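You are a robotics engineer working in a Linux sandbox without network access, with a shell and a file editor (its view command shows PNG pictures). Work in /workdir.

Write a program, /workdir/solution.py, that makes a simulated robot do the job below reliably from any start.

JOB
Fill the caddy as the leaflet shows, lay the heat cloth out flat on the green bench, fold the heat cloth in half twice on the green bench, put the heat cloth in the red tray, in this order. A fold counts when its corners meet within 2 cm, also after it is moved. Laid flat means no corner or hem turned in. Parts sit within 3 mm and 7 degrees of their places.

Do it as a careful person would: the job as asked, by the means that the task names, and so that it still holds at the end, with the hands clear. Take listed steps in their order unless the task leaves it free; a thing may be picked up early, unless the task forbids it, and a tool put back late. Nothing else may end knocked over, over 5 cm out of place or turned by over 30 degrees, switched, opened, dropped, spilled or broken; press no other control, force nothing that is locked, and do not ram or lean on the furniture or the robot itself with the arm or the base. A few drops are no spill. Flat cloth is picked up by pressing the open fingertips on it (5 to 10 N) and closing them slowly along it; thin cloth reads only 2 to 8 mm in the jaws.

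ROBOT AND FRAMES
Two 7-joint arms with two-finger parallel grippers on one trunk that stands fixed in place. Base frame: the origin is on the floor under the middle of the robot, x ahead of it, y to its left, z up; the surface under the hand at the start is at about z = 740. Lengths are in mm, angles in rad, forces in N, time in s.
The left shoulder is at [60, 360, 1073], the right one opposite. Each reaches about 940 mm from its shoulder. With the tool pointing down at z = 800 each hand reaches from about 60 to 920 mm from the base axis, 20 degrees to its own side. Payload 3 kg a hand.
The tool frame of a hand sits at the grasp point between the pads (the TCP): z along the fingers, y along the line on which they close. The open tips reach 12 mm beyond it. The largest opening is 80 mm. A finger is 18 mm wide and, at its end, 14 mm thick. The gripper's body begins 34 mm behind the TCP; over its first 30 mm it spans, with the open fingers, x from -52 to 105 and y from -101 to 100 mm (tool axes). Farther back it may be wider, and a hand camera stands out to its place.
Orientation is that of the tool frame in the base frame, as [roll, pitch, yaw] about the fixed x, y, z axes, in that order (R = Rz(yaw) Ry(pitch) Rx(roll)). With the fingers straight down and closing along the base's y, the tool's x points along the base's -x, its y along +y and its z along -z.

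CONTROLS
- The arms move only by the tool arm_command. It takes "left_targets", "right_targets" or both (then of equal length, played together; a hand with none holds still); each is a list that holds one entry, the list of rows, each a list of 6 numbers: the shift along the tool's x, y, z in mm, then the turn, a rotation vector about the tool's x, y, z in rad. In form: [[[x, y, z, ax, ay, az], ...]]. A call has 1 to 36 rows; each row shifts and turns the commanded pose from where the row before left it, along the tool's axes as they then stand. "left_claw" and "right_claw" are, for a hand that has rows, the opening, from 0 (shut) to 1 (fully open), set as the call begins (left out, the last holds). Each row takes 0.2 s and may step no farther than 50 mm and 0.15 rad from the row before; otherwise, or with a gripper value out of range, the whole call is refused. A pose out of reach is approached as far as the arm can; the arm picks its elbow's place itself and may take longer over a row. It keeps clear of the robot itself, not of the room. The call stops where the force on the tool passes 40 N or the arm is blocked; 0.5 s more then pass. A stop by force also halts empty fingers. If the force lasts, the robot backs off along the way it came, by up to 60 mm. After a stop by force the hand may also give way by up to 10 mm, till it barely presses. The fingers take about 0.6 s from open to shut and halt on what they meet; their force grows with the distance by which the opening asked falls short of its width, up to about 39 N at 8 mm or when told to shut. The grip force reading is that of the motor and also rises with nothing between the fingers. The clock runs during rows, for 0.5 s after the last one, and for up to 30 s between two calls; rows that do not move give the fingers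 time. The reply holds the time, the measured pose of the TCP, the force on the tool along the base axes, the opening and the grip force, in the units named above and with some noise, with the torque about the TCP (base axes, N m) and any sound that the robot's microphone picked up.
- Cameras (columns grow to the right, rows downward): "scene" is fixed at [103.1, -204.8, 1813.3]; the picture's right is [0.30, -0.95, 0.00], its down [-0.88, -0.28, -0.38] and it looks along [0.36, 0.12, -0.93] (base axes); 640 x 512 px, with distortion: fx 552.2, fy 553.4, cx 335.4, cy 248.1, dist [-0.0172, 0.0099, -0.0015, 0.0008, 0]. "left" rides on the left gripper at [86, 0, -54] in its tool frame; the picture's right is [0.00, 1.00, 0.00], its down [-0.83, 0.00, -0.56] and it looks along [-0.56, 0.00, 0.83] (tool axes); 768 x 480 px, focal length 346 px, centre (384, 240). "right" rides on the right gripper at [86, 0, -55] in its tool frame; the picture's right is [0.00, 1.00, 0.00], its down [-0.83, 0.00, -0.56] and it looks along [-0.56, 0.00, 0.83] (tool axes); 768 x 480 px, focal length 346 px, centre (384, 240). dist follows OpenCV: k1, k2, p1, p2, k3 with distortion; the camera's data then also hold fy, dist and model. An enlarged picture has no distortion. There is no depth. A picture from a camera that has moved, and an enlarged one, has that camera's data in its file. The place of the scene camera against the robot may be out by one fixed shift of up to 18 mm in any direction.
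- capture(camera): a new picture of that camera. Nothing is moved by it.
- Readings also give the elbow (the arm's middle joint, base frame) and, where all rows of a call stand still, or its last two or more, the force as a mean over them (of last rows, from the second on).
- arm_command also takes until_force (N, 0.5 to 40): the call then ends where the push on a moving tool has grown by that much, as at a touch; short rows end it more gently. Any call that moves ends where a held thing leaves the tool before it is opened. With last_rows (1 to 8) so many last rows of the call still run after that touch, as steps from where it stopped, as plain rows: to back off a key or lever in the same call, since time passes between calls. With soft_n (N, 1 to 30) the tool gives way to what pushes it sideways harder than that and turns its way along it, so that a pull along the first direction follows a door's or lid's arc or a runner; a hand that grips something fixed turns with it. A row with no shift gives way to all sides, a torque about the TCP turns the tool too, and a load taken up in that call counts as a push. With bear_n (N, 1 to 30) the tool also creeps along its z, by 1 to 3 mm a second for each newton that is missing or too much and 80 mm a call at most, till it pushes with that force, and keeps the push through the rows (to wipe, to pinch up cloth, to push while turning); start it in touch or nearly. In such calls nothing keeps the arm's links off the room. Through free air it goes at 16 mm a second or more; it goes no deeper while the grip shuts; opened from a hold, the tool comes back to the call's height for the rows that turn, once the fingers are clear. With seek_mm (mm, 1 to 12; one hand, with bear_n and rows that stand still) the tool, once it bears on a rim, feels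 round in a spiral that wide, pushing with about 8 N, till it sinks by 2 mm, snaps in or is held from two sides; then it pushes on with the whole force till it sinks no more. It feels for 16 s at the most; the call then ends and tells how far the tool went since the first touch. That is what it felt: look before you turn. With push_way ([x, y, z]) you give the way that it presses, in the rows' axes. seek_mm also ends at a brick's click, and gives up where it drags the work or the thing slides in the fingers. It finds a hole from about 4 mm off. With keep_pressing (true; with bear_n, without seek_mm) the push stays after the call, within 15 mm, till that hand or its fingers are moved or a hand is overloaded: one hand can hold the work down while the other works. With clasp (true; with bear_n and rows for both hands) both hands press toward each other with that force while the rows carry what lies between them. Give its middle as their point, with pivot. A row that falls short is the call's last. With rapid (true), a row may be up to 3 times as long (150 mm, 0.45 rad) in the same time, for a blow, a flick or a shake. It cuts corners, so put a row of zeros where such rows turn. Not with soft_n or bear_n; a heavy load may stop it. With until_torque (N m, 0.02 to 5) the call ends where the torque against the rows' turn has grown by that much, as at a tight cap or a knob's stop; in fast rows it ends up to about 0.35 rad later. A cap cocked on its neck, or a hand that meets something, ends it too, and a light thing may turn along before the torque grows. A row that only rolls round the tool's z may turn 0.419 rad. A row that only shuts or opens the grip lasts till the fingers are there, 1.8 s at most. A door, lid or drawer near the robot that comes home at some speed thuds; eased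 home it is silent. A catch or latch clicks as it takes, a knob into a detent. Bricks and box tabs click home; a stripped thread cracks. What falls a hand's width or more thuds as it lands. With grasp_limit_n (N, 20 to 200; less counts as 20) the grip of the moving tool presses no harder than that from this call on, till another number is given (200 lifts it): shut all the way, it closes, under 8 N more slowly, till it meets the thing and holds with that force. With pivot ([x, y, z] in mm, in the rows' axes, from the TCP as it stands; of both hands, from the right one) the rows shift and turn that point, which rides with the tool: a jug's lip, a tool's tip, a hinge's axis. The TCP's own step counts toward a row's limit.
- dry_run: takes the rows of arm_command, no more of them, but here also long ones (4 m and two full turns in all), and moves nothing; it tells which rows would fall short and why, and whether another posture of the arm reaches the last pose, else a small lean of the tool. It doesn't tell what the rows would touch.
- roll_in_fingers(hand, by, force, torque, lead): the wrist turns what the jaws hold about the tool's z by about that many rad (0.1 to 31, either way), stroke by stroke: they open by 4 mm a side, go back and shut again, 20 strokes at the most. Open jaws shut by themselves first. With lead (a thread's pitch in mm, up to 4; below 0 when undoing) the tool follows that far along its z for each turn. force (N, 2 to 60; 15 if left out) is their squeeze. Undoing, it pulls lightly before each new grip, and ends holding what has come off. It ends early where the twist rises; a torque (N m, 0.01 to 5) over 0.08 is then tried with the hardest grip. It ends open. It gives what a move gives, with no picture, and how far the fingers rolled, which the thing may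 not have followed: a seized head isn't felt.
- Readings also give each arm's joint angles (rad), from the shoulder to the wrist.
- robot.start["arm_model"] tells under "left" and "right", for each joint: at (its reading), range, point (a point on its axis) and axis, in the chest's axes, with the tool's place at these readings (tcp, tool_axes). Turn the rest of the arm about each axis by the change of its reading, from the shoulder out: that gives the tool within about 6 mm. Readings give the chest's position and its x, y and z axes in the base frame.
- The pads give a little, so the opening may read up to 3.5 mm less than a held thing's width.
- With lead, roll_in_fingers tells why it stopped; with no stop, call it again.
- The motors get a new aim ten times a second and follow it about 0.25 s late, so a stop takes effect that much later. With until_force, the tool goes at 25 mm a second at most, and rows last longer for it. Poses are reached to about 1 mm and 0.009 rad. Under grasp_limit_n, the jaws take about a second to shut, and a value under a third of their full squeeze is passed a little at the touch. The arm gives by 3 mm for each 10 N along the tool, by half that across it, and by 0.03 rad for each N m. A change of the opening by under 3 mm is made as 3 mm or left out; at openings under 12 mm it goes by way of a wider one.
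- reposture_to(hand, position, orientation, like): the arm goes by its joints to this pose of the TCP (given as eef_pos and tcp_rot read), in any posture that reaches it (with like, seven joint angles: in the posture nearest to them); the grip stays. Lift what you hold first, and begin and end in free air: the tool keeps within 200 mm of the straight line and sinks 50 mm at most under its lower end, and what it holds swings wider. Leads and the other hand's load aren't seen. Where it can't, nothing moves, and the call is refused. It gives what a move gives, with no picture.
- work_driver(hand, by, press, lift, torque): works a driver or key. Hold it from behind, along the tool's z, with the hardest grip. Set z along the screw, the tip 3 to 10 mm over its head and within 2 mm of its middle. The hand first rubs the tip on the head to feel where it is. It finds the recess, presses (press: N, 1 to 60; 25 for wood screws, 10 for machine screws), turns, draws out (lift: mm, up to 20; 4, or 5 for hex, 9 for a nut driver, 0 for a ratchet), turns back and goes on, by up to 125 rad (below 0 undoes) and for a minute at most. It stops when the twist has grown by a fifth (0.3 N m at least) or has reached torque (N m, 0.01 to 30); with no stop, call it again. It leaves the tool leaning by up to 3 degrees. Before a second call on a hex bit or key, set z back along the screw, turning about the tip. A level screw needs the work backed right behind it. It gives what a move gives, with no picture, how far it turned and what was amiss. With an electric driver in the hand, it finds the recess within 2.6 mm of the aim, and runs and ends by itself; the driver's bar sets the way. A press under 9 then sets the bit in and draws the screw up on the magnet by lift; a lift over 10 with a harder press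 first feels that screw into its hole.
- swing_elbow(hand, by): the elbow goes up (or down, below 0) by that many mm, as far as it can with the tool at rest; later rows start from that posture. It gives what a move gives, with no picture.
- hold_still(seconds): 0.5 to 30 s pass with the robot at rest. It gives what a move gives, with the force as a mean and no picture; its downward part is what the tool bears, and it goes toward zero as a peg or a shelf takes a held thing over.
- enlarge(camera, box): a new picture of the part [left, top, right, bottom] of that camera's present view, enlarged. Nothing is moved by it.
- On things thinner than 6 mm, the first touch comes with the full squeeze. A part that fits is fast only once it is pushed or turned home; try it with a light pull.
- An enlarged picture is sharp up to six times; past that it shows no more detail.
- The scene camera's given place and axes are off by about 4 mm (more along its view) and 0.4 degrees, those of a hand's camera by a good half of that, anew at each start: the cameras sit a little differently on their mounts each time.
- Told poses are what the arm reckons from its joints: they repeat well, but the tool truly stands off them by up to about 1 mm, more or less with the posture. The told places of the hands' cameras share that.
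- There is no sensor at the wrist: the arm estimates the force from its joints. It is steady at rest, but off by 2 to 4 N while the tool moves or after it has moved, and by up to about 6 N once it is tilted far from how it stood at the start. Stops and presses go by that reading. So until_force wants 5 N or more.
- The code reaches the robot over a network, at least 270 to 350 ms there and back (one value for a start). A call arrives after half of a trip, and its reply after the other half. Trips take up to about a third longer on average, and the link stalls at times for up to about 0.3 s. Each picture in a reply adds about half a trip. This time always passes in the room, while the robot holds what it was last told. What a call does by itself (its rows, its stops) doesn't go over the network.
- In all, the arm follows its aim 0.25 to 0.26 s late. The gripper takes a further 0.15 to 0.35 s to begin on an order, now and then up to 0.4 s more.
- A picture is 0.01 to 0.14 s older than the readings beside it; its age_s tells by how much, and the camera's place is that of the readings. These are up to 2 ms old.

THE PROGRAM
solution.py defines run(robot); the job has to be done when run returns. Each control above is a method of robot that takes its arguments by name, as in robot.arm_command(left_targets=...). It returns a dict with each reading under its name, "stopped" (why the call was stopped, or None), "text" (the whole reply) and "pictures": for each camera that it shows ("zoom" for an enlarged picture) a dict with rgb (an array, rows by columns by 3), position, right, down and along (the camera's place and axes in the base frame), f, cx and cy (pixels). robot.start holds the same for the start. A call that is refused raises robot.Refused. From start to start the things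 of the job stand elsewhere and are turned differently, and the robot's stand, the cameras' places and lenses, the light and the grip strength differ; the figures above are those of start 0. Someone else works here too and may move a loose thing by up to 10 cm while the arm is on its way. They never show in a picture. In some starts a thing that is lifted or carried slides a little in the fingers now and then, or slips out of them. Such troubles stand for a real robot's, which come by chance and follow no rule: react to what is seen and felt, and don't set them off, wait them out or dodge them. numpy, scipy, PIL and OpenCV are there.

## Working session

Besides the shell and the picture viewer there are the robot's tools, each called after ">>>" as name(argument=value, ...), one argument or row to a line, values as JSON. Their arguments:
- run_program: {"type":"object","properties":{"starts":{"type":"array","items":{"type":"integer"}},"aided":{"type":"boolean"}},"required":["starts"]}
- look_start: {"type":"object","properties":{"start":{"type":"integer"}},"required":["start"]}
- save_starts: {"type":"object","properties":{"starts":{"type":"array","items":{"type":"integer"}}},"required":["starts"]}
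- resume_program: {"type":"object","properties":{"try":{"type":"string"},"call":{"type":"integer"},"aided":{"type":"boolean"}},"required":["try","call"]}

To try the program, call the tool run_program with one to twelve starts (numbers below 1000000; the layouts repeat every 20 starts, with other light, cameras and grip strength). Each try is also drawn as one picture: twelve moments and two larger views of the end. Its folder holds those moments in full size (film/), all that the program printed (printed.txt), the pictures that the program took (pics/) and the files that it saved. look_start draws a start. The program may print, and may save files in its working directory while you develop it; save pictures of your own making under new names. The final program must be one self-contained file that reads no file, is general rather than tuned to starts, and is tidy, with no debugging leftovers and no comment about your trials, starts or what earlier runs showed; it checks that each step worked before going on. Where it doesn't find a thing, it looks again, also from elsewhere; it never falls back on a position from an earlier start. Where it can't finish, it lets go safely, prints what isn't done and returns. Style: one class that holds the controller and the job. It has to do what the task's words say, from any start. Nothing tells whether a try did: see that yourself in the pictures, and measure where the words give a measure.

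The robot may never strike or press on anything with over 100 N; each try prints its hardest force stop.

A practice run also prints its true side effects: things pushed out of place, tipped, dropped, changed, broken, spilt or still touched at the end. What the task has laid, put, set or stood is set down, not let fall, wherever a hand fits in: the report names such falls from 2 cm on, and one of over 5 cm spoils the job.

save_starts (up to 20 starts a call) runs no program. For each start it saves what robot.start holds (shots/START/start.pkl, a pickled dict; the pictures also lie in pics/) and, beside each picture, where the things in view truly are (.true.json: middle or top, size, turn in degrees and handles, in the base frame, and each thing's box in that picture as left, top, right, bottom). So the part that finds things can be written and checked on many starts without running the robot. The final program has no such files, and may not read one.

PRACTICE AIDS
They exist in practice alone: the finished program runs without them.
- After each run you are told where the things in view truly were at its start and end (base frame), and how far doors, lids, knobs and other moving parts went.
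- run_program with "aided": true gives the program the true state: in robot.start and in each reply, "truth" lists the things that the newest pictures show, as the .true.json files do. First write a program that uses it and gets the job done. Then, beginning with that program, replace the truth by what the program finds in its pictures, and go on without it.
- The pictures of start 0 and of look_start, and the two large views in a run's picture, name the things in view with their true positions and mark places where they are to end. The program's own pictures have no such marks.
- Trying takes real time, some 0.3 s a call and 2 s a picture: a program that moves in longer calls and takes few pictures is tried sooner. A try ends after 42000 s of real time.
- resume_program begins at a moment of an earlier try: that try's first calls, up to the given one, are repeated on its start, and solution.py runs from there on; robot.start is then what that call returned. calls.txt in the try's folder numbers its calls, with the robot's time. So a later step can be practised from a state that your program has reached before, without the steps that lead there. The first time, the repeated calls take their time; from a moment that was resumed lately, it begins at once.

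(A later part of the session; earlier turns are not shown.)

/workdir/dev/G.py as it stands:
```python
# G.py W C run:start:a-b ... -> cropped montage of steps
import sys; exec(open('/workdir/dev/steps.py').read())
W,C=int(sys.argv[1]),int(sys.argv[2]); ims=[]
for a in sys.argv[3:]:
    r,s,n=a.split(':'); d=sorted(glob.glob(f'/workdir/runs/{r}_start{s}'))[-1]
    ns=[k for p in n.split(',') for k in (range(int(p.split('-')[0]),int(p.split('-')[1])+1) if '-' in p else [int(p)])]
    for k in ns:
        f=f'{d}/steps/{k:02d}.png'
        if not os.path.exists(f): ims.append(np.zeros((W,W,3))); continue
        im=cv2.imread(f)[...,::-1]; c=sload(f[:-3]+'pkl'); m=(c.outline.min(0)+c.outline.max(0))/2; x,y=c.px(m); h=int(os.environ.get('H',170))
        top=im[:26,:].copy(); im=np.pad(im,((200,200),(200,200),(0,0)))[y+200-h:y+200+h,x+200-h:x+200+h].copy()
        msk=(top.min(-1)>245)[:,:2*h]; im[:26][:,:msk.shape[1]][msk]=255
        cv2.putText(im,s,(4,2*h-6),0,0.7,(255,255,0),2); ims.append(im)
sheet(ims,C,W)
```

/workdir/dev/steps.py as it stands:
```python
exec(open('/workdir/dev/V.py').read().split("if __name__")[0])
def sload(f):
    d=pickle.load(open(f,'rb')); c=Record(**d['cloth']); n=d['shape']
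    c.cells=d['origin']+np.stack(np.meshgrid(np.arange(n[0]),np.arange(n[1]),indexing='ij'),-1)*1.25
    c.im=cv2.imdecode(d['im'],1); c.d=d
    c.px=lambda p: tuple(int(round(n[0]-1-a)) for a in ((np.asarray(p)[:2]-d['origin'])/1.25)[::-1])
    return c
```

>>> run_program(
  starts=[381,382,383,384,385,386,387,388,389,390,392,393],
  aided=true,
)

```text
start 381: the program ran to its end; ended at 744 s after 344 calls; force stops 0; side effects: kit tray was pushed out of place; picture: runs/159_start381/film.png
truly, at the start (base frame, mm): wooden caddy middle [622.0, 442.0, 757.0], turned 170.0 degrees; green stringer tube middle [615.0, 309.0, 797.0], turned -89.0 degrees; red stringer tube middle [674.0, 297.0, 797.0], turned -68.0 degrees; blue stringer tube middle [591.0, 164.0, 797.0], turned -65.0 degrees; black stringer tube middle [718.0, 58.0, 797.0], turned -79.0 degrees; short candle middle [504.0, 272.0, 779.0], turned -123.0 degrees; short candle middle [383.0, 342.0, 779.0], turned -121.0 degrees; candle block middle [603.0, 235.0, 765.0], turned 101.0 degrees; glue bottle middle [425.0, 175.0, 784.0], turned -49.0 degrees; heat cloth middle [546.0, -106.0, 760.0], its own corners [[539.0, -5.0, 741.0], [491.0, -136.0, 753.0], [505.0, -260.0, 762.0], [667.0, -60.0, 741.0]], 37% lying open; green bench top [670.0, -57.0, 740.0], turned 90.0 degrees; kit tray top [540.0, -435.0, 744.0], turned -90.0 degrees; red tray middle [540.0, -435.0, 755.0], turned -90.0 degrees; leaflet middle [867.0, 215.0, 873.0], turned -89.0 degrees
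truly, at the end (base frame, mm): wooden caddy middle [622.0, 442.0, 757.0], turned 170.0 degrees; green stringer tube middle [615.0, 309.0, 797.0], turned -89.0 degrees; red stringer tube middle [674.0, 297.0, 797.0], turned -68.0 degrees; blue stringer tube middle [591.0, 164.0, 797.0], turned -65.0 degrees; black stringer tube middle [718.0, 58.0, 797.0], turned -79.0 degrees; short candle middle [504.0, 272.0, 779.0], turned -123.0 degrees; short candle middle [383.0, 342.0, 779.0], turned -121.0 degrees; candle block middle [603.0, 235.0, 765.0], turned 101.0 degrees; glue bottle middle [425.0, 175.0, 784.0], turned -49.0 degrees; heat cloth middle [581.0, -179.0, 757.0], its own corners [[560.0, -282.0, 741.0], [605.0, -186.0, 796.0], [535.0, -142.0, 755.0], [562.0, -120.0, 741.0]], 23% lying open; green bench top [670.0, -57.0, 740.0], turned 90.0 degrees; kit tray top [540.0, -524.0, 744.0], turned -90.0 degrees; red tray middle [540.0, -524.0, 755.0], turned -90.0 degrees

start 382: the program ran to its end; ended at 787 s after 360 calls; force stops 0; side effects: kit tray was pushed out of place; picture: runs/159_start382/film.png
truly, at the start (base frame, mm): wooden caddy middle [596.0, 366.0, 757.0], turned 86.0 degrees; green stringer tube middle [702.0, 461.0, 797.0], turned -86.0 degrees; red stringer tube middle [698.0, 403.0, 797.0], turned -86.0 degrees; blue stringer tube middle [703.0, 346.0, 797.0], turned -56.0 degrees; black stringer tube middle [728.0, 124.0, 797.0], turned -104.0 degrees; short candle middle [531.0, 549.0, 779.0], turned -94.0 degrees; short candle middle [591.0, 498.0, 779.0], turned -55.0 degrees; candle block middle [506.0, 127.0, 765.0], turned -53.0 degrees; glue bottle middle [572.0, 576.0, 784.0], turned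 -100.0 degrees; heat cloth middle [589.0, 22.0, 760.0], its own corners [[553.0, 127.0, 747.0], [508.0, 3.0, 746.0], [546.0, -110.0, 741.0], [729.0, 63.0, 741.0]], 34% lying open; green bench top [720.0, 43.0, 740.0], turned 90.0 degrees; red tray middle [590.0, -335.0, 755.0], turned -90.0 degrees
truly, at the end (base frame, mm): wooden caddy middle [596.0, 366.0, 757.0], turned 86.0 degrees; green stringer tube middle [702.0, 461.0, 797.0], turned -86.0 degrees; red stringer tube middle [698.0, 403.0, 797.0], turned -86.0 degrees; blue stringer tube middle [703.0, 346.0, 797.0], turned -56.0 degrees; black stringer tube middle [728.0, 124.0, 797.0], turned -104.0 degrees; short candle middle [531.0, 549.0, 779.0], turned -94.0 degrees; short candle middle [591.0, 498.0, 779.0], turned -55.0 degrees; candle block middle [506.0, 127.0, 765.0], turned -53.0 degrees; glue bottle middle [572.0, 576.0, 784.0], turned -100.0 degrees; heat cloth middle [611.0, -105.0, 751.0], its own corners [[712.0, -168.0, 741.0], [540.0, -44.0, 743.0], [459.0, -68.0, 741.0], [642.0, -217.0, 742.0]], 32% lying open; green bench top [720.0, 43.0, 740.0], turned 90.0 degrees; kit tray top [591.0, -424.0, 744.0], turned -90.0 degrees; red tray middle [591.0, -424.0, 755.0], turned -90.0 degrees

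start 383: the program ran to its end; ended at 781 s after 358 calls; force stops 0; side effects: kit tray was pushed out of place; picture: runs/159_start383/film.png
truly, at the start (base frame, mm): wooden caddy middle [455.0, 296.0, 757.0], turned -107.0 degrees; green stringer tube middle [437.0, 440.0, 797.0], turned -109.0 degrees; red stringer tube middle [579.0, 364.0, 797.0], turned -104.0 degrees; blue stringer tube middle [564.0, 216.0, 797.0], turned -107.0 degrees; black stringer tube middle [669.0, 171.0, 797.0], turned -62.0 degrees; short candle middle [345.0, 414.0, 779.0], turned -54.0 degrees; short candle middle [426.0, 501.0, 779.0], turned -60.0 degrees; candle block middle [261.0, 315.0, 765.0], turned -32.0 degrees; glue bottle middle [310.0, 159.0, 784.0], turned 168.0 degrees; heat cloth middle [496.0, 13.0, 762.0], its own corners [[455.0, 98.0, 749.0], [431.0, -33.0, 743.0], [518.0, -133.0, 741.0], [519.0, 81.0, 741.0]], 29% lying open; green bench top [570.0, 43.0, 740.0], turned 90.0 degrees; kit tray top [440.0, -335.0, 744.0], turned -90.0 degrees; red tray middle [440.0, -335.0, 755.0], turned -90.0 degrees; leaflet middle [713.0, 423.0, 873.0], turned -91.0 degrees
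truly, at the end (base frame, mm): wooden caddy middle [455.0, 296.0, 757.0], turned -107.0 degrees; green stringer tube middle [437.0, 440.0, 797.0], turned -109.0 degrees; red stringer tube middle [579.0, 364.0, 797.0], turned -104.0 degrees; blue stringer tube middle [564.0, 216.0, 797.0], turned -107.0 degrees; black stringer tube middle [669.0, 171.0, 797.0], turned -62.0 degrees; short candle middle [345.0, 414.0, 779.0], turned -54.0 degrees; short candle middle [426.0, 501.0, 779.0], turned -60.0 degrees; candle block middle [261.0, 315.0, 765.0], turned -32.0 degrees; glue bottle middle [310.0, 159.0, 784.0], turned 168.0 degrees; heat cloth middle [598.0, -58.0, 752.0], its own corners [[477.0, -103.0, 741.0], [485.0, -163.0, 748.0], [521.0, -70.0, 763.0], [676.0, 87.0, 772.0]], 35% lying open; green bench top [570.0, 43.0, 740.0], turned 90.0 degrees; kit tray top [441.0, -422.0, 744.0], turned -90.0 degrees; leaflet middle [713.0, 423.0, 873.0], turned -91.0 degrees

start 384: the program ran to its end; ended at 758 s after 307 calls; force stops 0; side effects: kit tray was pushed out of place; picture: runs/159_start384/film.png
truly, at the start (base frame, mm): wooden caddy middle [451.0, 182.0, 757.0], turned 85.0 degrees; green stringer tube middle [710.0, 236.0, 797.0], turned -69.0 degrees; red stringer tube middle [616.0, 190.0, 797.0], turned -118.0 degrees; blue stringer tube middle [639.0, 236.0, 797.0], turned -107.0 degrees; black stringer tube middle [556.0, 89.0, 797.0], turned -58.0 degrees; short candle middle [382.0, 335.0, 779.0], turned -106.0 degrees; short candle middle [522.0, 311.0, 779.0], turned -74.0 degrees; candle block middle [358.0, 236.0, 765.0], turned 84.0 degrees; glue bottle middle [470.0, 465.0, 784.0], turned 47.0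 degrees; heat cloth middle [550.0, -50.0, 760.0], its own corners [[518.0, 44.0, 748.0], [477.0, -81.0, 742.0], [569.0, -206.0, 741.0], [650.0, 24.0, 741.0]], 32% lying open; green bench top [670.0, -57.0, 740.0], turned 90.0 degrees; kit tray top [540.0, -435.0, 744.0], turned -90.0 degrees; leaflet middle [847.0, 226.0, 873.0], turned -92.0 degrees; red tray middle [540.0, -435.0, 755.0], turned -90.0 degrees
truly, at the end (base frame, mm): wooden caddy middle [451.0, 182.0, 757.0], turned 85.0 degrees; green stringer tube middle [710.0, 236.0, 797.0], turned -69.0 degrees; red stringer tube middle [616.0, 190.0, 797.0], turned -118.0 degrees; blue stringer tube middle [639.0, 236.0, 797.0], turned -107.0 degrees; black stringer tube middle [556.0, 89.0, 797.0], turned -58.0 degrees; short candle middle [382.0, 335.0, 779.0], turned -106.0 degrees; short candle middle [522.0, 311.0, 779.0], turned -74.0 degrees; candle block middle [358.0, 236.0, 765.0], turned 84.0 degrees; glue bottle middle [470.0, 465.0, 784.0], turned 47.0 degrees; heat cloth middle [544.0, -199.0, 741.0], its own corners [[367.0, -54.0, 741.0], [418.0, -353.0, 749.0], [722.0, -350.0, 741.0], [694.0, -24.0, 741.0]], 98% lying open; green bench top [670.0, -57.0, 740.0], turned 90.0 degrees; kit tray top [540.0, -522.0, 744.0], turned -90.0 degrees; red tray middle [540.0, -522.0, 755.0], turned -90.0 degrees

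start 385: the program ran to its end; ended at 785 s after 336 calls; force stops 0; side effects: kit tray was pushed out of place; picture: runs/159_start385/film.png
truly, at the start (base frame, mm): wooden caddy middle [531.0, 165.0, 757.0], turned 81.0 degrees; green stringer tube middle [609.0, 420.0, 797.0], turned -71.0 degrees; red stringer tube middle [621.0, 305.0, 797.0], turned -116.0 degrees; blue stringer tube middle [691.0, 158.0, 797.0], turned -70.0 degrees; black stringer tube middle [665.0, 112.0, 797.0], turned -74.0 degrees; short candle middle [464.0, 464.0, 779.0], turned -91.0 degrees; short candle middle [431.0, 255.0, 779.0], turned -122.0 degrees; candle block middle [650.0, 478.0, 765.0], turned 20.0 degrees; glue bottle middle [556.0, 418.0, 784.0], turned -143.0 degrees; heat cloth middle [563.0, -28.0, 759.0], its own corners [[559.0, 71.0, 750.0], [470.0, -30.0, 741.0], [527.0, -172.0, 741.0], [660.0, -26.0, 741.0]], 38% lying open; green bench top [670.0, -7.0, 740.0], turned 90.0 degrees; kit tray top [540.0, -385.0, 744.0], turned -90.0 degrees; red tray middle [540.0, -385.0, 755.0], turned -90.0 degrees; leaflet middle [833.0, 195.0, 873.0], turned -88.0 degrees
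truly, at the end (base frame, mm): wooden caddy middle [531.0, 165.0, 757.0], turned 81.0 degrees; green stringer tube middle [609.0, 420.0, 797.0], turned -71.0 degrees; red stringer tube middle [621.0, 305.0, 797.0], turned -116.0 degrees; blue stringer tube middle [691.0, 158.0, 797.0], turned -70.0 degrees; black stringer tube middle [665.0, 112.0, 797.0], turned -74.0 degrees; short candle middle [464.0, 464.0, 779.0], turned -91.0 degrees; short candle middle [431.0, 255.0, 779.0], turned -122.0 degrees; candle block middle [650.0, 478.0, 765.0], turned 20.0 degrees; glue bottle middle [556.0, 418.0, 784.0], turned -143.0 degrees; heat cloth middle [533.0, -162.0, 743.0], its own corners [[693.0, 2.0, 741.0], [435.0, -34.0, 753.0], [363.0, -326.0, 741.0], [697.0, -317.0, 742.0]], 87% lying open; green bench top [670.0, -7.0, 740.0], turned 90.0 degrees; kit tray top [539.0, -478.0, 744.0], turned -90.0 degrees; red tray middle [539.0, -478.0, 755.0], turned -90.0 degrees; leaflet middle [833.0, 195.0, 873.0], turned -88.0 degrees

start 386: the program ran to its end; ended at 735 s after 324 calls; force stops 3, the hardest at 67 N; side effects: kit tray was pushed out of place; picture: runs/159_start386/film.png
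truly, at the start (base frame, mm): wooden caddy middle [446.0, 227.0, 757.0], turned -84.0 degrees; green stringer tube middle [590.0, 392.0, 797.0], turned -123.0 degrees; red stringer tube middle [572.0, 202.0, 797.0], turned -84.0 degrees; blue stringer tube middle [609.0, 295.0, 797.0], turned -84.0 degrees; black stringer tube middle [630.0, 222.0, 797.0], turned -128.0 degrees; short candle middle [398.0, 441.0, 779.0], turned -66.0 degrees; short candle middle [311.0, 361.0, 779.0], turned -79.0 degrees; candle block middle [589.0, 520.0, 765.0], turned -144.0 degrees; glue bottle middle [323.0, 151.0, 784.0], turned 113.0 degrees; heat cloth middle [581.0, -35.0, 758.0], its own corners [[565.0, 28.0, 741.0], [535.0, -104.0, 752.0], [598.0, -187.0, 741.0], [690.0, 72.0, 741.0]], 37% lying open; green bench top [620.0, -7.0, 740.0], turned 90.0 degrees; kit tray top [490.0, -385.0, 744.0], turned -90.0 degrees; leaflet middle [806.0, 272.0, 873.0], turned -97.0 degrees; red tray middle [490.0, -385.0, 755.0], turned -90.0 degrees
truly, at the end (base frame, mm): wooden caddy middle [446.0, 227.0, 757.0], turned -84.0 degrees; green stringer tube middle [590.0, 392.0, 797.0], turned -123.0 degrees; red stringer tube middle [572.0, 202.0, 797.0], turned -84.0 degrees; blue stringer tube middle [609.0, 295.0, 797.0], turned -84.0 degrees; black stringer tube middle [630.0, 222.0, 797.0], turned -128.0 degrees; short candle middle [398.0, 441.0, 779.0], turned -66.0 degrees; short candle middle [311.0, 361.0, 779.0], turned -79.0 degrees; candle block middle [589.0, 520.0, 765.0], turned -144.0 degrees; glue bottle middle [323.0, 151.0, 784.0], turned 113.0 degrees; heat cloth middle [436.0, -146.0, 746.0], its own corners [[354.0, -349.0, 744.0], [562.0, -137.0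, 753.0], [351.0, 57.0, 741.0], [590.0, -158.0, 741.0]], 45% lying open; green bench top [620.0, -7.0, 740.0], turned 90.0 degrees; kit tray top [491.0, -475.0, 744.0], turned -90.0 degrees; red tray middle [491.0, -475.0, 755.0], turned -90.0 degrees

start 387: the program ran to its end; ended at 775 s after 357 calls; force stops 0; side effects: kit tray was pushed out of place; picture: runs/159_start387/film.png
truly, at the start (base frame, mm): wooden caddy middle [425.0, 160.0, 757.0], turned -64.0 degrees; green stringer tube middle [485.0, 374.0, 797.0], turned -63.0 degrees; red stringer tube middle [594.0, 285.0, 797.0], turned -114.0 degrees; blue stringer tube middle [574.0, 229.0, 797.0], turned -60.0 degrees; black stringer tube middle [554.0, 113.0, 797.0], turned -92.0 degrees; short candle middle [424.0, 359.0, 779.0], turned -79.0 degrees; short candle middle [279.0, 314.0, 779.0], turned -125.0 degrees; candle block middle [618.0, 75.0, 765.0], turned 82.0 degrees; glue bottle middle [508.0, 303.0, 784.0], turned 15.0 degrees; heat cloth middle [498.0, -114.0, 763.0], its own corners [[503.0, -34.0, 741.0], [423.0, -134.0, 741.0], [492.0, -257.0, 741.0], [569.0, -38.0, 741.0]], 26% lying open; green bench top [570.0, -57.0, 740.0], turned 90.0 degrees; kit tray top [440.0, -435.0, 744.0], turned -90.0 degrees; leaflet middle [774.0, 292.0, 873.0], turned -85.0 degrees; red tray middle [440.0, -435.0, 755.0], turned -90.0 degrees
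truly, at the end (base frame, mm): wooden caddy middle [425.0, 160.0, 757.0], turned -64.0 degrees; green stringer tube middle [485.0, 374.0, 797.0], turned -63.0 degrees; red stringer tube middle [594.0, 285.0, 797.0], turned -114.0 degrees; blue stringer tube middle [574.0, 229.0, 797.0], turned -60.0 degrees; black stringer tube middle [554.0, 113.0, 797.0], turned -92.0 degrees; short candle middle [424.0, 359.0, 779.0], turned -79.0 degrees; short candle middle [279.0, 314.0, 779.0], turned -125.0 degrees; candle block middle [618.0, 75.0, 765.0], turned 82.0 degrees; glue bottle middle [508.0, 303.0, 784.0], turned 15.0 degrees; heat cloth middle [546.0, -172.0, 742.0], its own corners [[729.0, -318.0, 742.0], [402.0, -346.0, 756.0], [375.0, -21.0, 754.0], [695.0, -9.0, 742.0]], 98% lying open; green bench top [570.0, -57.0, 740.0], turned 90.0 degrees; kit tray top [440.0, -521.0, 744.0], turned -90.0 degrees; leaflet middle [774.0, 292.0, 873.0], turned -85.0 degrees; red tray middle [440.0, -521.0, 755.0], turned -90.0 degrees

start 388: the program ran to its end; ended at 554 s after 233 calls; force stops 0; side effects: kit tray was pushed out of place; picture: runs/159_start388/film.png
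truly, at the start (base frame, mm): wooden caddy middle [492.0, 326.0, 757.0], turned -89.0 degrees; green stringer tube middle [668.0, 486.0, 797.0], turned -87.0 degrees; red stringer tube middle [721.0, 427.0, 797.0], turned -87.0 degrees; blue stringer tube middle [665.0, 398.0, 797.0], turned -61.0 degrees; black stringer tube middle [650.0, 316.0, 797.0], turned -108.0 degrees; short candle middle [441.0, 580.0, 779.0], turned -115.0 degrees; short candle middle [352.0, 464.0, 779.0], turned -64.0 degrees; candle block middle [693.0, 231.0, 765.0], turned -144.0 degrees; glue bottle middle [551.0, 538.0, 784.0], turned -169.0 degrees; heat cloth middle [561.0, 25.0, 758.0], its own corners [[534.0, 115.0, 741.0], [492.0, -28.0, 741.0], [585.0, -119.0, 741.0], [669.0, 106.0, 741.0]], 33% lying open; green bench top [670.0, 93.0, 740.0], turned 90.0 degrees; kit tray top [540.0, -285.0, 744.0], turned -90.0 degrees; red tray middle [540.0, -285.0, 755.0], turned -90.0 degrees
truly, at the end (base frame, mm): wooden caddy middle [492.0, 326.0, 757.0], turned -89.0 degrees; green stringer tube middle [668.0, 486.0, 797.0], turned -87.0 degrees; red stringer tube middle [721.0, 427.0, 797.0], turned -87.0 degrees; blue stringer tube middle [665.0, 398.0, 797.0], turned -61.0 degrees; black stringer tube middle [650.0, 316.0, 797.0], turned -108.0 degrees; short candle middle [441.0, 580.0, 779.0], turned -115.0 degrees; short candle middle [352.0, 464.0, 779.0], turned -64.0 degrees; candle block middle [693.0, 231.0, 765.0], turned -144.0 degrees; glue bottle middle [551.0, 538.0, 784.0], turned -169.0 degrees; heat cloth middle [548.0, -17.0, 741.0], its own corners [[715.0, -186.0, 741.0], [713.0, 151.0, 746.0], [379.0, 148.0, 744.0], [378.0, -183.0, 741.0]], 100%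 lying open; green bench top [670.0, 93.0, 740.0], turned 90.0 degrees; kit tray top [540.0, -370.0, 744.0], turned -90.0 degrees; red tray middle [540.0, -370.0, 755.0], turned -90.0 degrees

start 389: the program ran to its end; ended at 738 s after 318 calls; force stops 0; side effects: kit tray was pushed out of place; picture: runs/159_start389/film.png
truly, at the start (base frame, mm): wooden caddy middle [580.0, 441.0, 757.0], turned 126.0 degrees; green stringer tube middle [741.0, 432.0, 797.0], turned -65.0 degrees; red stringer tube middle [730.0, 391.0, 797.0], turned -91.0 degrees; blue stringer tube middle [643.0, 191.0, 797.0], turned -107.0 degrees; black stringer tube middle [755.0, 119.0, 797.0], turned -72.0 degrees; short candle middle [448.0, 495.0, 779.0], turned -93.0 degrees; short candle middle [440.0, 378.0, 779.0], turned -80.0 degrees; candle block middle [577.0, 227.0, 765.0], turned -7.0 degrees; glue bottle middle [508.0, 84.0, 784.0], turned -35.0 degrees; heat cloth middle [610.0, 59.0, 759.0], its own corners [[569.0, 108.0, 741.0], [542.0, 26.0, 744.0], [646.0, -66.0, 741.0], [699.0, 174.0, 741.0]], 32% lying open; green bench top [720.0, 43.0, 740.0], turned 90.0 degrees; kit tray top [590.0, -335.0, 744.0], turned -90.0 degrees
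truly, at the end (base frame, mm): wooden caddy middle [580.0, 441.0, 757.0], turned 126.0 degrees; green stringer tube middle [741.0, 432.0, 797.0], turned -65.0 degrees; red stringer tube middle [730.0, 391.0, 797.0], turned -91.0 degrees; blue stringer tube middle [643.0, 191.0, 797.0], turned -107.0 degrees; black stringer tube middle [755.0, 119.0, 797.0], turned -72.0 degrees; short candle middle [448.0, 495.0, 779.0], turned -93.0 degrees; short candle middle [440.0, 378.0, 779.0], turned -80.0 degrees; candle block middle [577.0, 227.0, 765.0], turned -7.0 degrees; glue bottle middle [508.0, 84.0, 784.0], turned -35.0 degrees; heat cloth middle [611.0, -178.0, 753.0], its own corners [[715.0, -235.0, 742.0], [667.0, -279.0, 762.0], [513.0, -132.0, 741.0], [510.0, -44.0, 741.0]], 28% lying open; green bench top [720.0, 43.0, 740.0], turned 90.0 degrees; kit tray top [591.0, -422.0, 744.0], turned -90.0 degrees; red tray middle [591.0, -422.0, 755.0], turned -90.0 degrees

start 390: the program ran to its end; ended at 726 s after 299 calls; force stops 0; side effects: kit tray was pushed out of place; picture: runs/159_start390/film.png
truly, at the start (base frame, mm): wooden caddy middle [469.0, 394.0, 757.0], turned 88.0 degrees; green stringer tube middle [564.0, 405.0, 797.0], turned -91.0 degrees; red stringer tube middle [566.0, 348.0, 797.0], turned -87.0 degrees; blue stringer tube middle [515.0, 185.0, 797.0], turned -56.0 degrees; black stringer tube middle [507.0, 238.0, 797.0], turned -64.0 degrees; short candle middle [290.0, 386.0, 779.0], turned -112.0 degrees; short candle middle [366.0, 433.0, 779.0], turned -116.0 degrees; candle block middle [412.0, 204.0, 765.0], turned -146.0 degrees; glue bottle middle [269.0, 276.0, 784.0], turned 101.0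 degrees; heat cloth middle [508.0, -64.0, 759.0], its own corners [[496.0, -2.0, 741.0], [446.0, -122.0, 747.0], [509.0, -206.0, 741.0], [565.0, 8.0, 741.0]], 30% lying open; green bench top [570.0, -7.0, 740.0], turned 90.0 degrees; kit tray top [440.0, -385.0, 744.0], turned -90.0 degrees; leaflet middle [708.0, 362.0, 873.0], turned -87.0 degrees; red tray middle [440.0, -385.0, 755.0], turned -90.0 degrees
truly, at the end (base frame, mm): wooden caddy middle [469.0, 394.0, 757.0], turned 88.0 degrees; green stringer tube middle [564.0, 405.0, 797.0], turned -91.0 degrees; red stringer tube middle [566.0, 348.0, 797.0], turned -87.0 degrees; blue stringer tube middle [515.0, 185.0, 797.0], turned -56.0 degrees; black stringer tube middle [507.0, 238.0, 797.0], turned -64.0 degrees; short candle middle [290.0, 386.0, 779.0], turned -112.0 degrees; short candle middle [366.0, 433.0, 779.0], turned -116.0 degrees; candle block middle [412.0, 204.0, 765.0], turned -146.0 degrees; glue bottle middle [269.0, 276.0, 784.0], turned 101.0 degrees; heat cloth middle [508.0, -71.0, 742.0], its own corners [[380.0, -269.0, 741.0], [697.0, -184.0, 741.0], [633.0, 102.0, 741.0], [329.0, 47.0, 745.0]], 89% lying open; green bench top [570.0, -7.0, 740.0], turned 90.0 degrees; kit tray top [440.0, -472.0, 744.0], turned -90.0 degrees; red tray middle [440.0, -472.0, 755.0], turned -90.0 degrees; leaflet middle [708.0, 362.0, 873.0], turned -87.0 degrees

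start 392: the program ran to its end; ended at 765 s after 334 calls; force stops 0; side effects: kit tray was pushed out of place; picture: runs/159_start392/film.png
truly, at the start (base frame, mm): wooden caddy middle [472.0, 296.0, 757.0], turned -10.0 degrees; green stringer tube middle [581.0, 469.0, 797.0], turned -111.0 degrees; red stringer tube middle [610.0, 372.0, 797.0], turned -72.0 degrees; blue stringer tube middle [611.0, 309.0, 797.0], turned -105.0 degrees; black stringer tube middle [620.0, 246.0, 797.0], turned -100.0 degrees; short candle middle [458.0, 559.0, 779.0], turned -105.0 degrees; short candle middle [402.0, 422.0, 779.0], turned -64.0 degrees; candle block middle [449.0, 185.0, 765.0], turned 178.0 degrees; glue bottle middle [509.0, 158.0, 784.0], turned -104.0 degrees; heat cloth middle [556.0, -5.0, 760.0], its own corners [[575.0, 80.0, 741.0], [473.0, -22.0, 741.0], [504.0, -140.0, 741.0], [664.0, 49.0, 769.0]], 31% lying open; green bench top [620.0, 43.0, 740.0], turned 90.0 degrees; kit tray top [490.0, -335.0, 744.0], turned -90.0 degrees; leaflet middle [751.0, 258.0, 873.0], turned -91.0 degrees; red tray middle [490.0, -335.0, 755.0], turned -90.0 degrees
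truly, at the end (base frame, mm): wooden caddy middle [472.0, 296.0, 757.0], turned -10.0 degrees; green stringer tube middle [581.0, 469.0, 797.0], turned -111.0 degrees; red stringer tube middle [610.0, 372.0, 797.0], turned -72.0 degrees; blue stringer tube middle [611.0, 309.0, 797.0], turned -105.0 degrees; black stringer tube middle [620.0, 246.0, 797.0], turned -100.0 degrees; short candle middle [458.0, 559.0, 779.0], turned -105.0 degrees; short candle middle [402.0, 422.0, 779.0], turned -64.0 degrees; candle block middle [449.0, 185.0, 765.0], turned 178.0 degrees; glue bottle middle [509.0, 158.0, 784.0], turned -104.0 degrees; heat cloth middle [492.0, -162.0, 754.0], its own corners [[344.0, -3.0, 741.0], [502.0, -193.0, 741.0], [602.0, -240.0, 774.0], [469.0, -69.0, 751.0]], 33% lying open; green bench top [620.0, 43.0, 740.0], turned 90.0 degrees; kit tray top [491.0, -424.0, 744.0], turned -90.0 degrees; red tray middle [491.0, -424.0, 755.0], turned -90.0 degrees; leaflet middle [751.0, 258.0, 873.0], turned -91.0 degrees

start 393: the program ran to its end; ended at 772 s after 331 calls; force stops 0; side effects: kit tray was pushed out of place; picture: runs/159_start393/film.png
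truly, at the start (base frame, mm): wooden caddy middle [434.0, 157.0, 757.0], turned -64.0 degrees; green stringer tube middle [513.0, 323.0, 797.0], turned -61.0 degrees; red stringer tube middle [577.0, 330.0, 797.0], turned -77.0 degrees; blue stringer tube middle [555.0, 254.0, 797.0], turned -76.0 degrees; black stringer tube middle [595.0, 169.0, 797.0], turned -117.0 degrees; short candle middle [292.0, 378.0, 779.0], turned -63.0 degrees; short candle middle [433.0, 374.0, 779.0], turned -110.0 degrees; candle block middle [311.0, 76.0, 765.0], turned -175.0 degrees; glue bottle middle [300.0, 159.0, 784.0], turned -57.0 degrees; heat cloth middle [472.0, -73.0, 758.0], its own corners [[408.0, 42.0, 742.0], [391.0, -91.0, 744.0], [483.0, -220.0, 741.0], [561.0, 18.0, 741.0]], 36% lying open; green bench top [570.0, -57.0, 740.0], turned 90.0 degrees; kit tray top [440.0, -435.0, 744.0], turned -90.0 degrees; leaflet middle [757.0, 215.0, 873.0], turned -94.0 degrees
truly, at the end (base frame, mm): wooden caddy middle [434.0, 157.0, 757.0], turned -64.0 degrees; green stringer tube middle [513.0, 323.0, 797.0], turned -61.0 degrees; red stringer tube middle [577.0, 330.0, 797.0], turned -77.0 degrees; blue stringer tube middle [555.0, 254.0, 797.0], turned -76.0 degrees; black stringer tube middle [595.0, 169.0, 797.0], turned -117.0 degrees; short candle middle [292.0, 378.0, 779.0], turned -63.0 degrees; short candle middle [433.0, 374.0, 779.0], turned -110.0 degrees; candle block middle [311.0, 76.0, 765.0], turned -175.0 degrees; glue bottle middle [300.0, 159.0, 784.0], turned -57.0 degrees; heat cloth middle [542.0, -161.0, 754.0], its own corners [[416.0, -77.0, 741.0], [443.0, -100.0, 748.0], [666.0, -209.0, 783.0], [585.0, -158.0, 749.0]], 31% lying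 open; green bench top [570.0, -57.0, 740.0], turned 90.0 degrees; kit tray top [442.0, -520.0, 744.0], turned -90.0 degrees; red tray middle [442.0, -520.0, 755.0], turned -90.0 degrees; leaflet middle [757.0, 215.0, 873.0], turned -94.0 degrees
```

```bash
cd /workdir; dev/S2.sh 159; for s in 381 382 383 389 392 393; do echo == $s; grep -hE "\] (hung|shaken|bounced|taut|SINK)" runs/159_start$s/log.txt | sed -E 's/\(\[/[/g; s/\]\)/]/g; s/\.,//g; s/\.\]/]/g' | awk '/hung/{printf "\n"} /taut/{printf "\n taut %d", $3; next} {sub(/\], \[.*\]\)/,"]"); printf "%s ", $0}'; echo; done;  H=260 python dev/G.py 215 7 159:381:2,3,4,5,6,7,8 159:382:2,3,4,5,6,7,8 159:383:2,3,4,5,6,7,8 159:389:2,3,4,5,6,7,8 159:393:2,3,4,5,6,7,8 2>&1 | tail -3
```

```text
381 |122: .4 hh .3 hc .3 .3 hc .3 .3 hc .3 hc .3 hh .3 hc !slip .2 hc !slip UNF dev time limit
382 |124: .3 hh .4 hc .4 hc hc hc .4 .4 hc .3 hc .4 .4 hc UNF dev time limit
383 |126: .3 hh .3 hc .4 .4 hc .4 .4 hc .4 .4 hc hc .3 .3 hc !slip hc UNF dev time limit
384 |127: .3 hh .3 hh .4 hhc !slip .6 hcc .6 hhh hcc r r UNF dev time limit
385 |126: .4 hh .4 hc .4 hc .3 hc .4 .4 hc !slip hch .6 .6 hcc !slip UNF dev time limit
386 |126: .4 hh .4 hc !stop .4 hc !stop .3 hh !stop .3 .3 hc .4 .4 hc .4 .3 hhc !67N UNF dev time limit
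387 |125: hh .4 hc !stop .3 hc !slip !stop hc !stop .4 hc !stop hc !stop .3 hc .4 .4 hcc UNF dev time limit
388 |129: .3 hh .3 hc .4 .4 hhc .6 .6 hcc DONE553
389 |128: .3 hh .3 hc !slip .3 hc .3 hc .3 .3 hh !stop .3 hc !stop .4 hc !slip !stop UNF dev time limit
390 |128: .3 hh .4 hc .4 hc !stop hhc !slip .9 hhc r r r UNF dev time limit
392 |130: .3 .3 .4 hh .4 hh .4 .4 hc .3 .4 hc .3 .3 hc hc .4 .4 hc UNF dev time limit
393 |127: .4 hh .3 hc !slip .3 .3 hc !slip .4 .4 hh !slip hc !slip .3 hc .4 .4 hc UNF dev time limit
== 381

[177] hung 1 ([315 373 187  55] [181] shaken ([316 375 188  53] [2.8] [186] bounced ([316 376 188  54] [2.8] 
[254] hung 1 ([294  -5 267 434] [259] shaken ([293  -6 275 437] [11.0] [263] bounced ([295  -7 282 439] [10.2] 
[337] hung 1 ([190 378 327  25] [341] shaken ([195 381 329  31] [3.2] [346] bounced ([195 382 329  29] [3.2] 
[420] hung 1 ([304   2  -2 318] [425] shaken ([303   1  -1 320] [3.0] [429] bounced ([302   1  -2 319] [3.0] 
[546] hung 1 ([ 19 318 400 204] [551] shaken ([ 18 319 403 210] [2.5] [557] bounced ([ 16 319 402 210] [2.5] 
[628] hung 1 ([370 265  33 223] [634] shaken ([373 269  36 225] [4.5] [640] bounced ([373 269  36 225] [4.5] 
[712] hung 1 ([168  93 291 342] [717] shaken ([161  85 292 345] [3.0] [724] bounced ([160  86 291 346] [3.0] 
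== 382

[183] hung 1 ([329 388 184  79] [188] shaken ([341 395 180  80] [2.0] [192] bounced ([341 395 184  81] [2.0] 
[265] hung 1 ([264  13 310 419] [270] shaken ([267  13 313 421] [2.5] [277] bounced ([267  13 312 421] [2.5] 
[340] hung 1 ([360 314 102 180] [345] shaken ([358 315 101 180] [10.6] [349] bounced ([359 316 101 182] [10.6] 
[426] hung 1 ([  2 324 444 281] [431] shaken ([  2 326 444 282] [2.2] [438] bounced ([  1 325 443 280] [2.2] 
[506] hung 1 ([403 225   2 318] [511] shaken ([406 230   2 322] [3.1] [515] bounced ([403 236   3 321] [3.1] 
[591] hung 1 ([ 13 308 416 258] [596] shaken ([ 14 309 427 254] [2.5] [602] bounced ([ 14 309 427 255] [2.5] 
[670] hung 1 ([361 184  11 287] [674] shaken ([362 186   9 289] [2.2] [679] bounced ([363 185  10 288] [2.2] 
[757] hung 1 ([ 67 334 392 220] [762] shaken ([ 65 332 394 220] [1.1] [768] bounced ([ 66 332 394 222] [1.4] 
== 383

[181] hung 1 ([331 354 152  91] [185] shaken ([337 359 154  92] [2.5] [190] bounced ([337 359 152  93] [2.5] 
[261] hung 1 ([284  -4 272 434] [266] shaken ([284  -5 277 436] [2.9] [271] bounced ([284  -4 276 436] [2.9] 
[347] hung 1 ([244 408 308   8] [352] shaken ([248 412 312   8] [2.6] [356] bounced ([248 413 313   8] [2.6] 
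[430] hung 1 ([314  82 188 366] [435] shaken ([316  74 189 369] [2.9] [439] bounced ([316  76 190 369] [2.9] 
[514] hung 1 ([163 380 337  60] [518] shaken ([167 382 340  59] [2.4] [522] bounced ([166 383 339  58] [2.4] 
[589] hung 1 ([429 288  -2 244] [594] shaken ([432 292  -1 245] [2.5] [599] bounced ([431 291  -2 245] [2.5] 
[674] hung 1 ([ 17 164 367 327] [679] shaken ([ 16 164 368 328] [3.1] [684] bounced ([ 17 166 369 329] [3.1] 
[756] hung 1 ([324 432 253  -4] [760] shaken ([328 434 254  -4] [1.9] [764] bounced ([329 435 254  -4] [1.9] 
== 389

[190] hung 1 ([349 355 158 107] [195] shaken ([350 359 159 117] [2.6] [199] bounced ([350 358 158 116] [2.6] 
[276] hung 1 ([122 178 366 336] [281] shaken ([102 182 366 336] [2.2] [285] bounced ([105 182 365 338] [2.2] 
[357] hung 1 ([436 307  12 277] [362] shaken ([439 307  13 277] [2.2] [366] bounced ([439 307  13 277] [2.2] 
[438] hung 1 ([ 22 330 438 275] [443] shaken ([ 22 333 441 277] [1.1] [447] bounced ([ 22 333 441 276] [1.1] 
[529] hung 1 ([331  17 130 357] [538] shaken ([326  24 129 361] [2.7] [541] bounced ([326  24 130 361] [2.7] 
[614] hung 1 ([299 422 264  13] [623] shaken ([296 420 270  12] [2.9] [626] bounced ([302 422 270  13] [2.9] 
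[709] hung 1 ([ 49  86 333 343] [716] shaken ([ 55  89 337 345] [2.1] [718] bounced ([ 56  89 338 344] [2.1] 
== 392

[221] hung 1 ([327 366 180  50] [226] shaken ([329 370 183  68] [2.4] [230] bounced ([330 371 183  69] [2.4] 
[305] hung 1 ([269  16 313 426] [310] shaken ([271  16 315 430] [2.4] [315] bounced ([270  16 313 429] [2.4] 
[390] hung 1 ([326 422 277  13] [395] shaken ([329 428 275  13] [2.0] [400] bounced ([330 426 276  12] [2.0] 
[478] hung 1 ([170  49 323 366] [483] shaken ([195  55 323 371] [2.7] [488] bounced ([196  54 323 372] [2.7] 
[563] hung 1 ([418 288   8 288] [568] shaken ([425 289   8 291] [2.7] [573] bounced ([425 288   7 290] [2.7] 
[648] hung 1 ([ 14 304 435 270] [653] shaken ([ 15 311 436 287] [3.1] [657] bounced ([ 14 310 435 287] [3.1] 
[735] hung 1 ([432 252  12 308] [739] shaken ([432 258  12 310] [2.4] [744] bounced ([432 259  12 309] [2.4] 
== 393

[183] hung 1 ([351 368 138  99] [188] shaken ([355 374 147 104] [2.0] [192] bounced ([355 375 149 104] [2.0] 
[272] hung 1 ([292  30 251 418] [277] shaken ([293  30 264 419] [3.1] [282] bounced ([294  30 263 419] [3.1] 
[377] hung 1 ([318 376 205   8] [382] shaken ([321 381 215  13] [4.4] [386] bounced ([321 383 217  17] [4.4] 
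[472] hung 1 ([ 98  60 328 350] [477] shaken ([ 97  65 327 358] [2.7] [482] bounced ([ 98  64 327 358] [2.7] 
[563] hung 1 ([427 260  21 257] [568] shaken ([431 259  21 260] [2.4] [574] bounced ([430 258  21 262] [2.4] 
[657] hung 1 ([  0 321 438 280] [662] shaken ([ -0 323 446 278] [2.0] [668] bounced ([  0 322 445 278] [2.0] 
[741] hung 1 ([398 302  12 264] [746] shaken ([407 311  13 251] [2.4] [750] bounced ([412 314  12 252] [2.4] 
```

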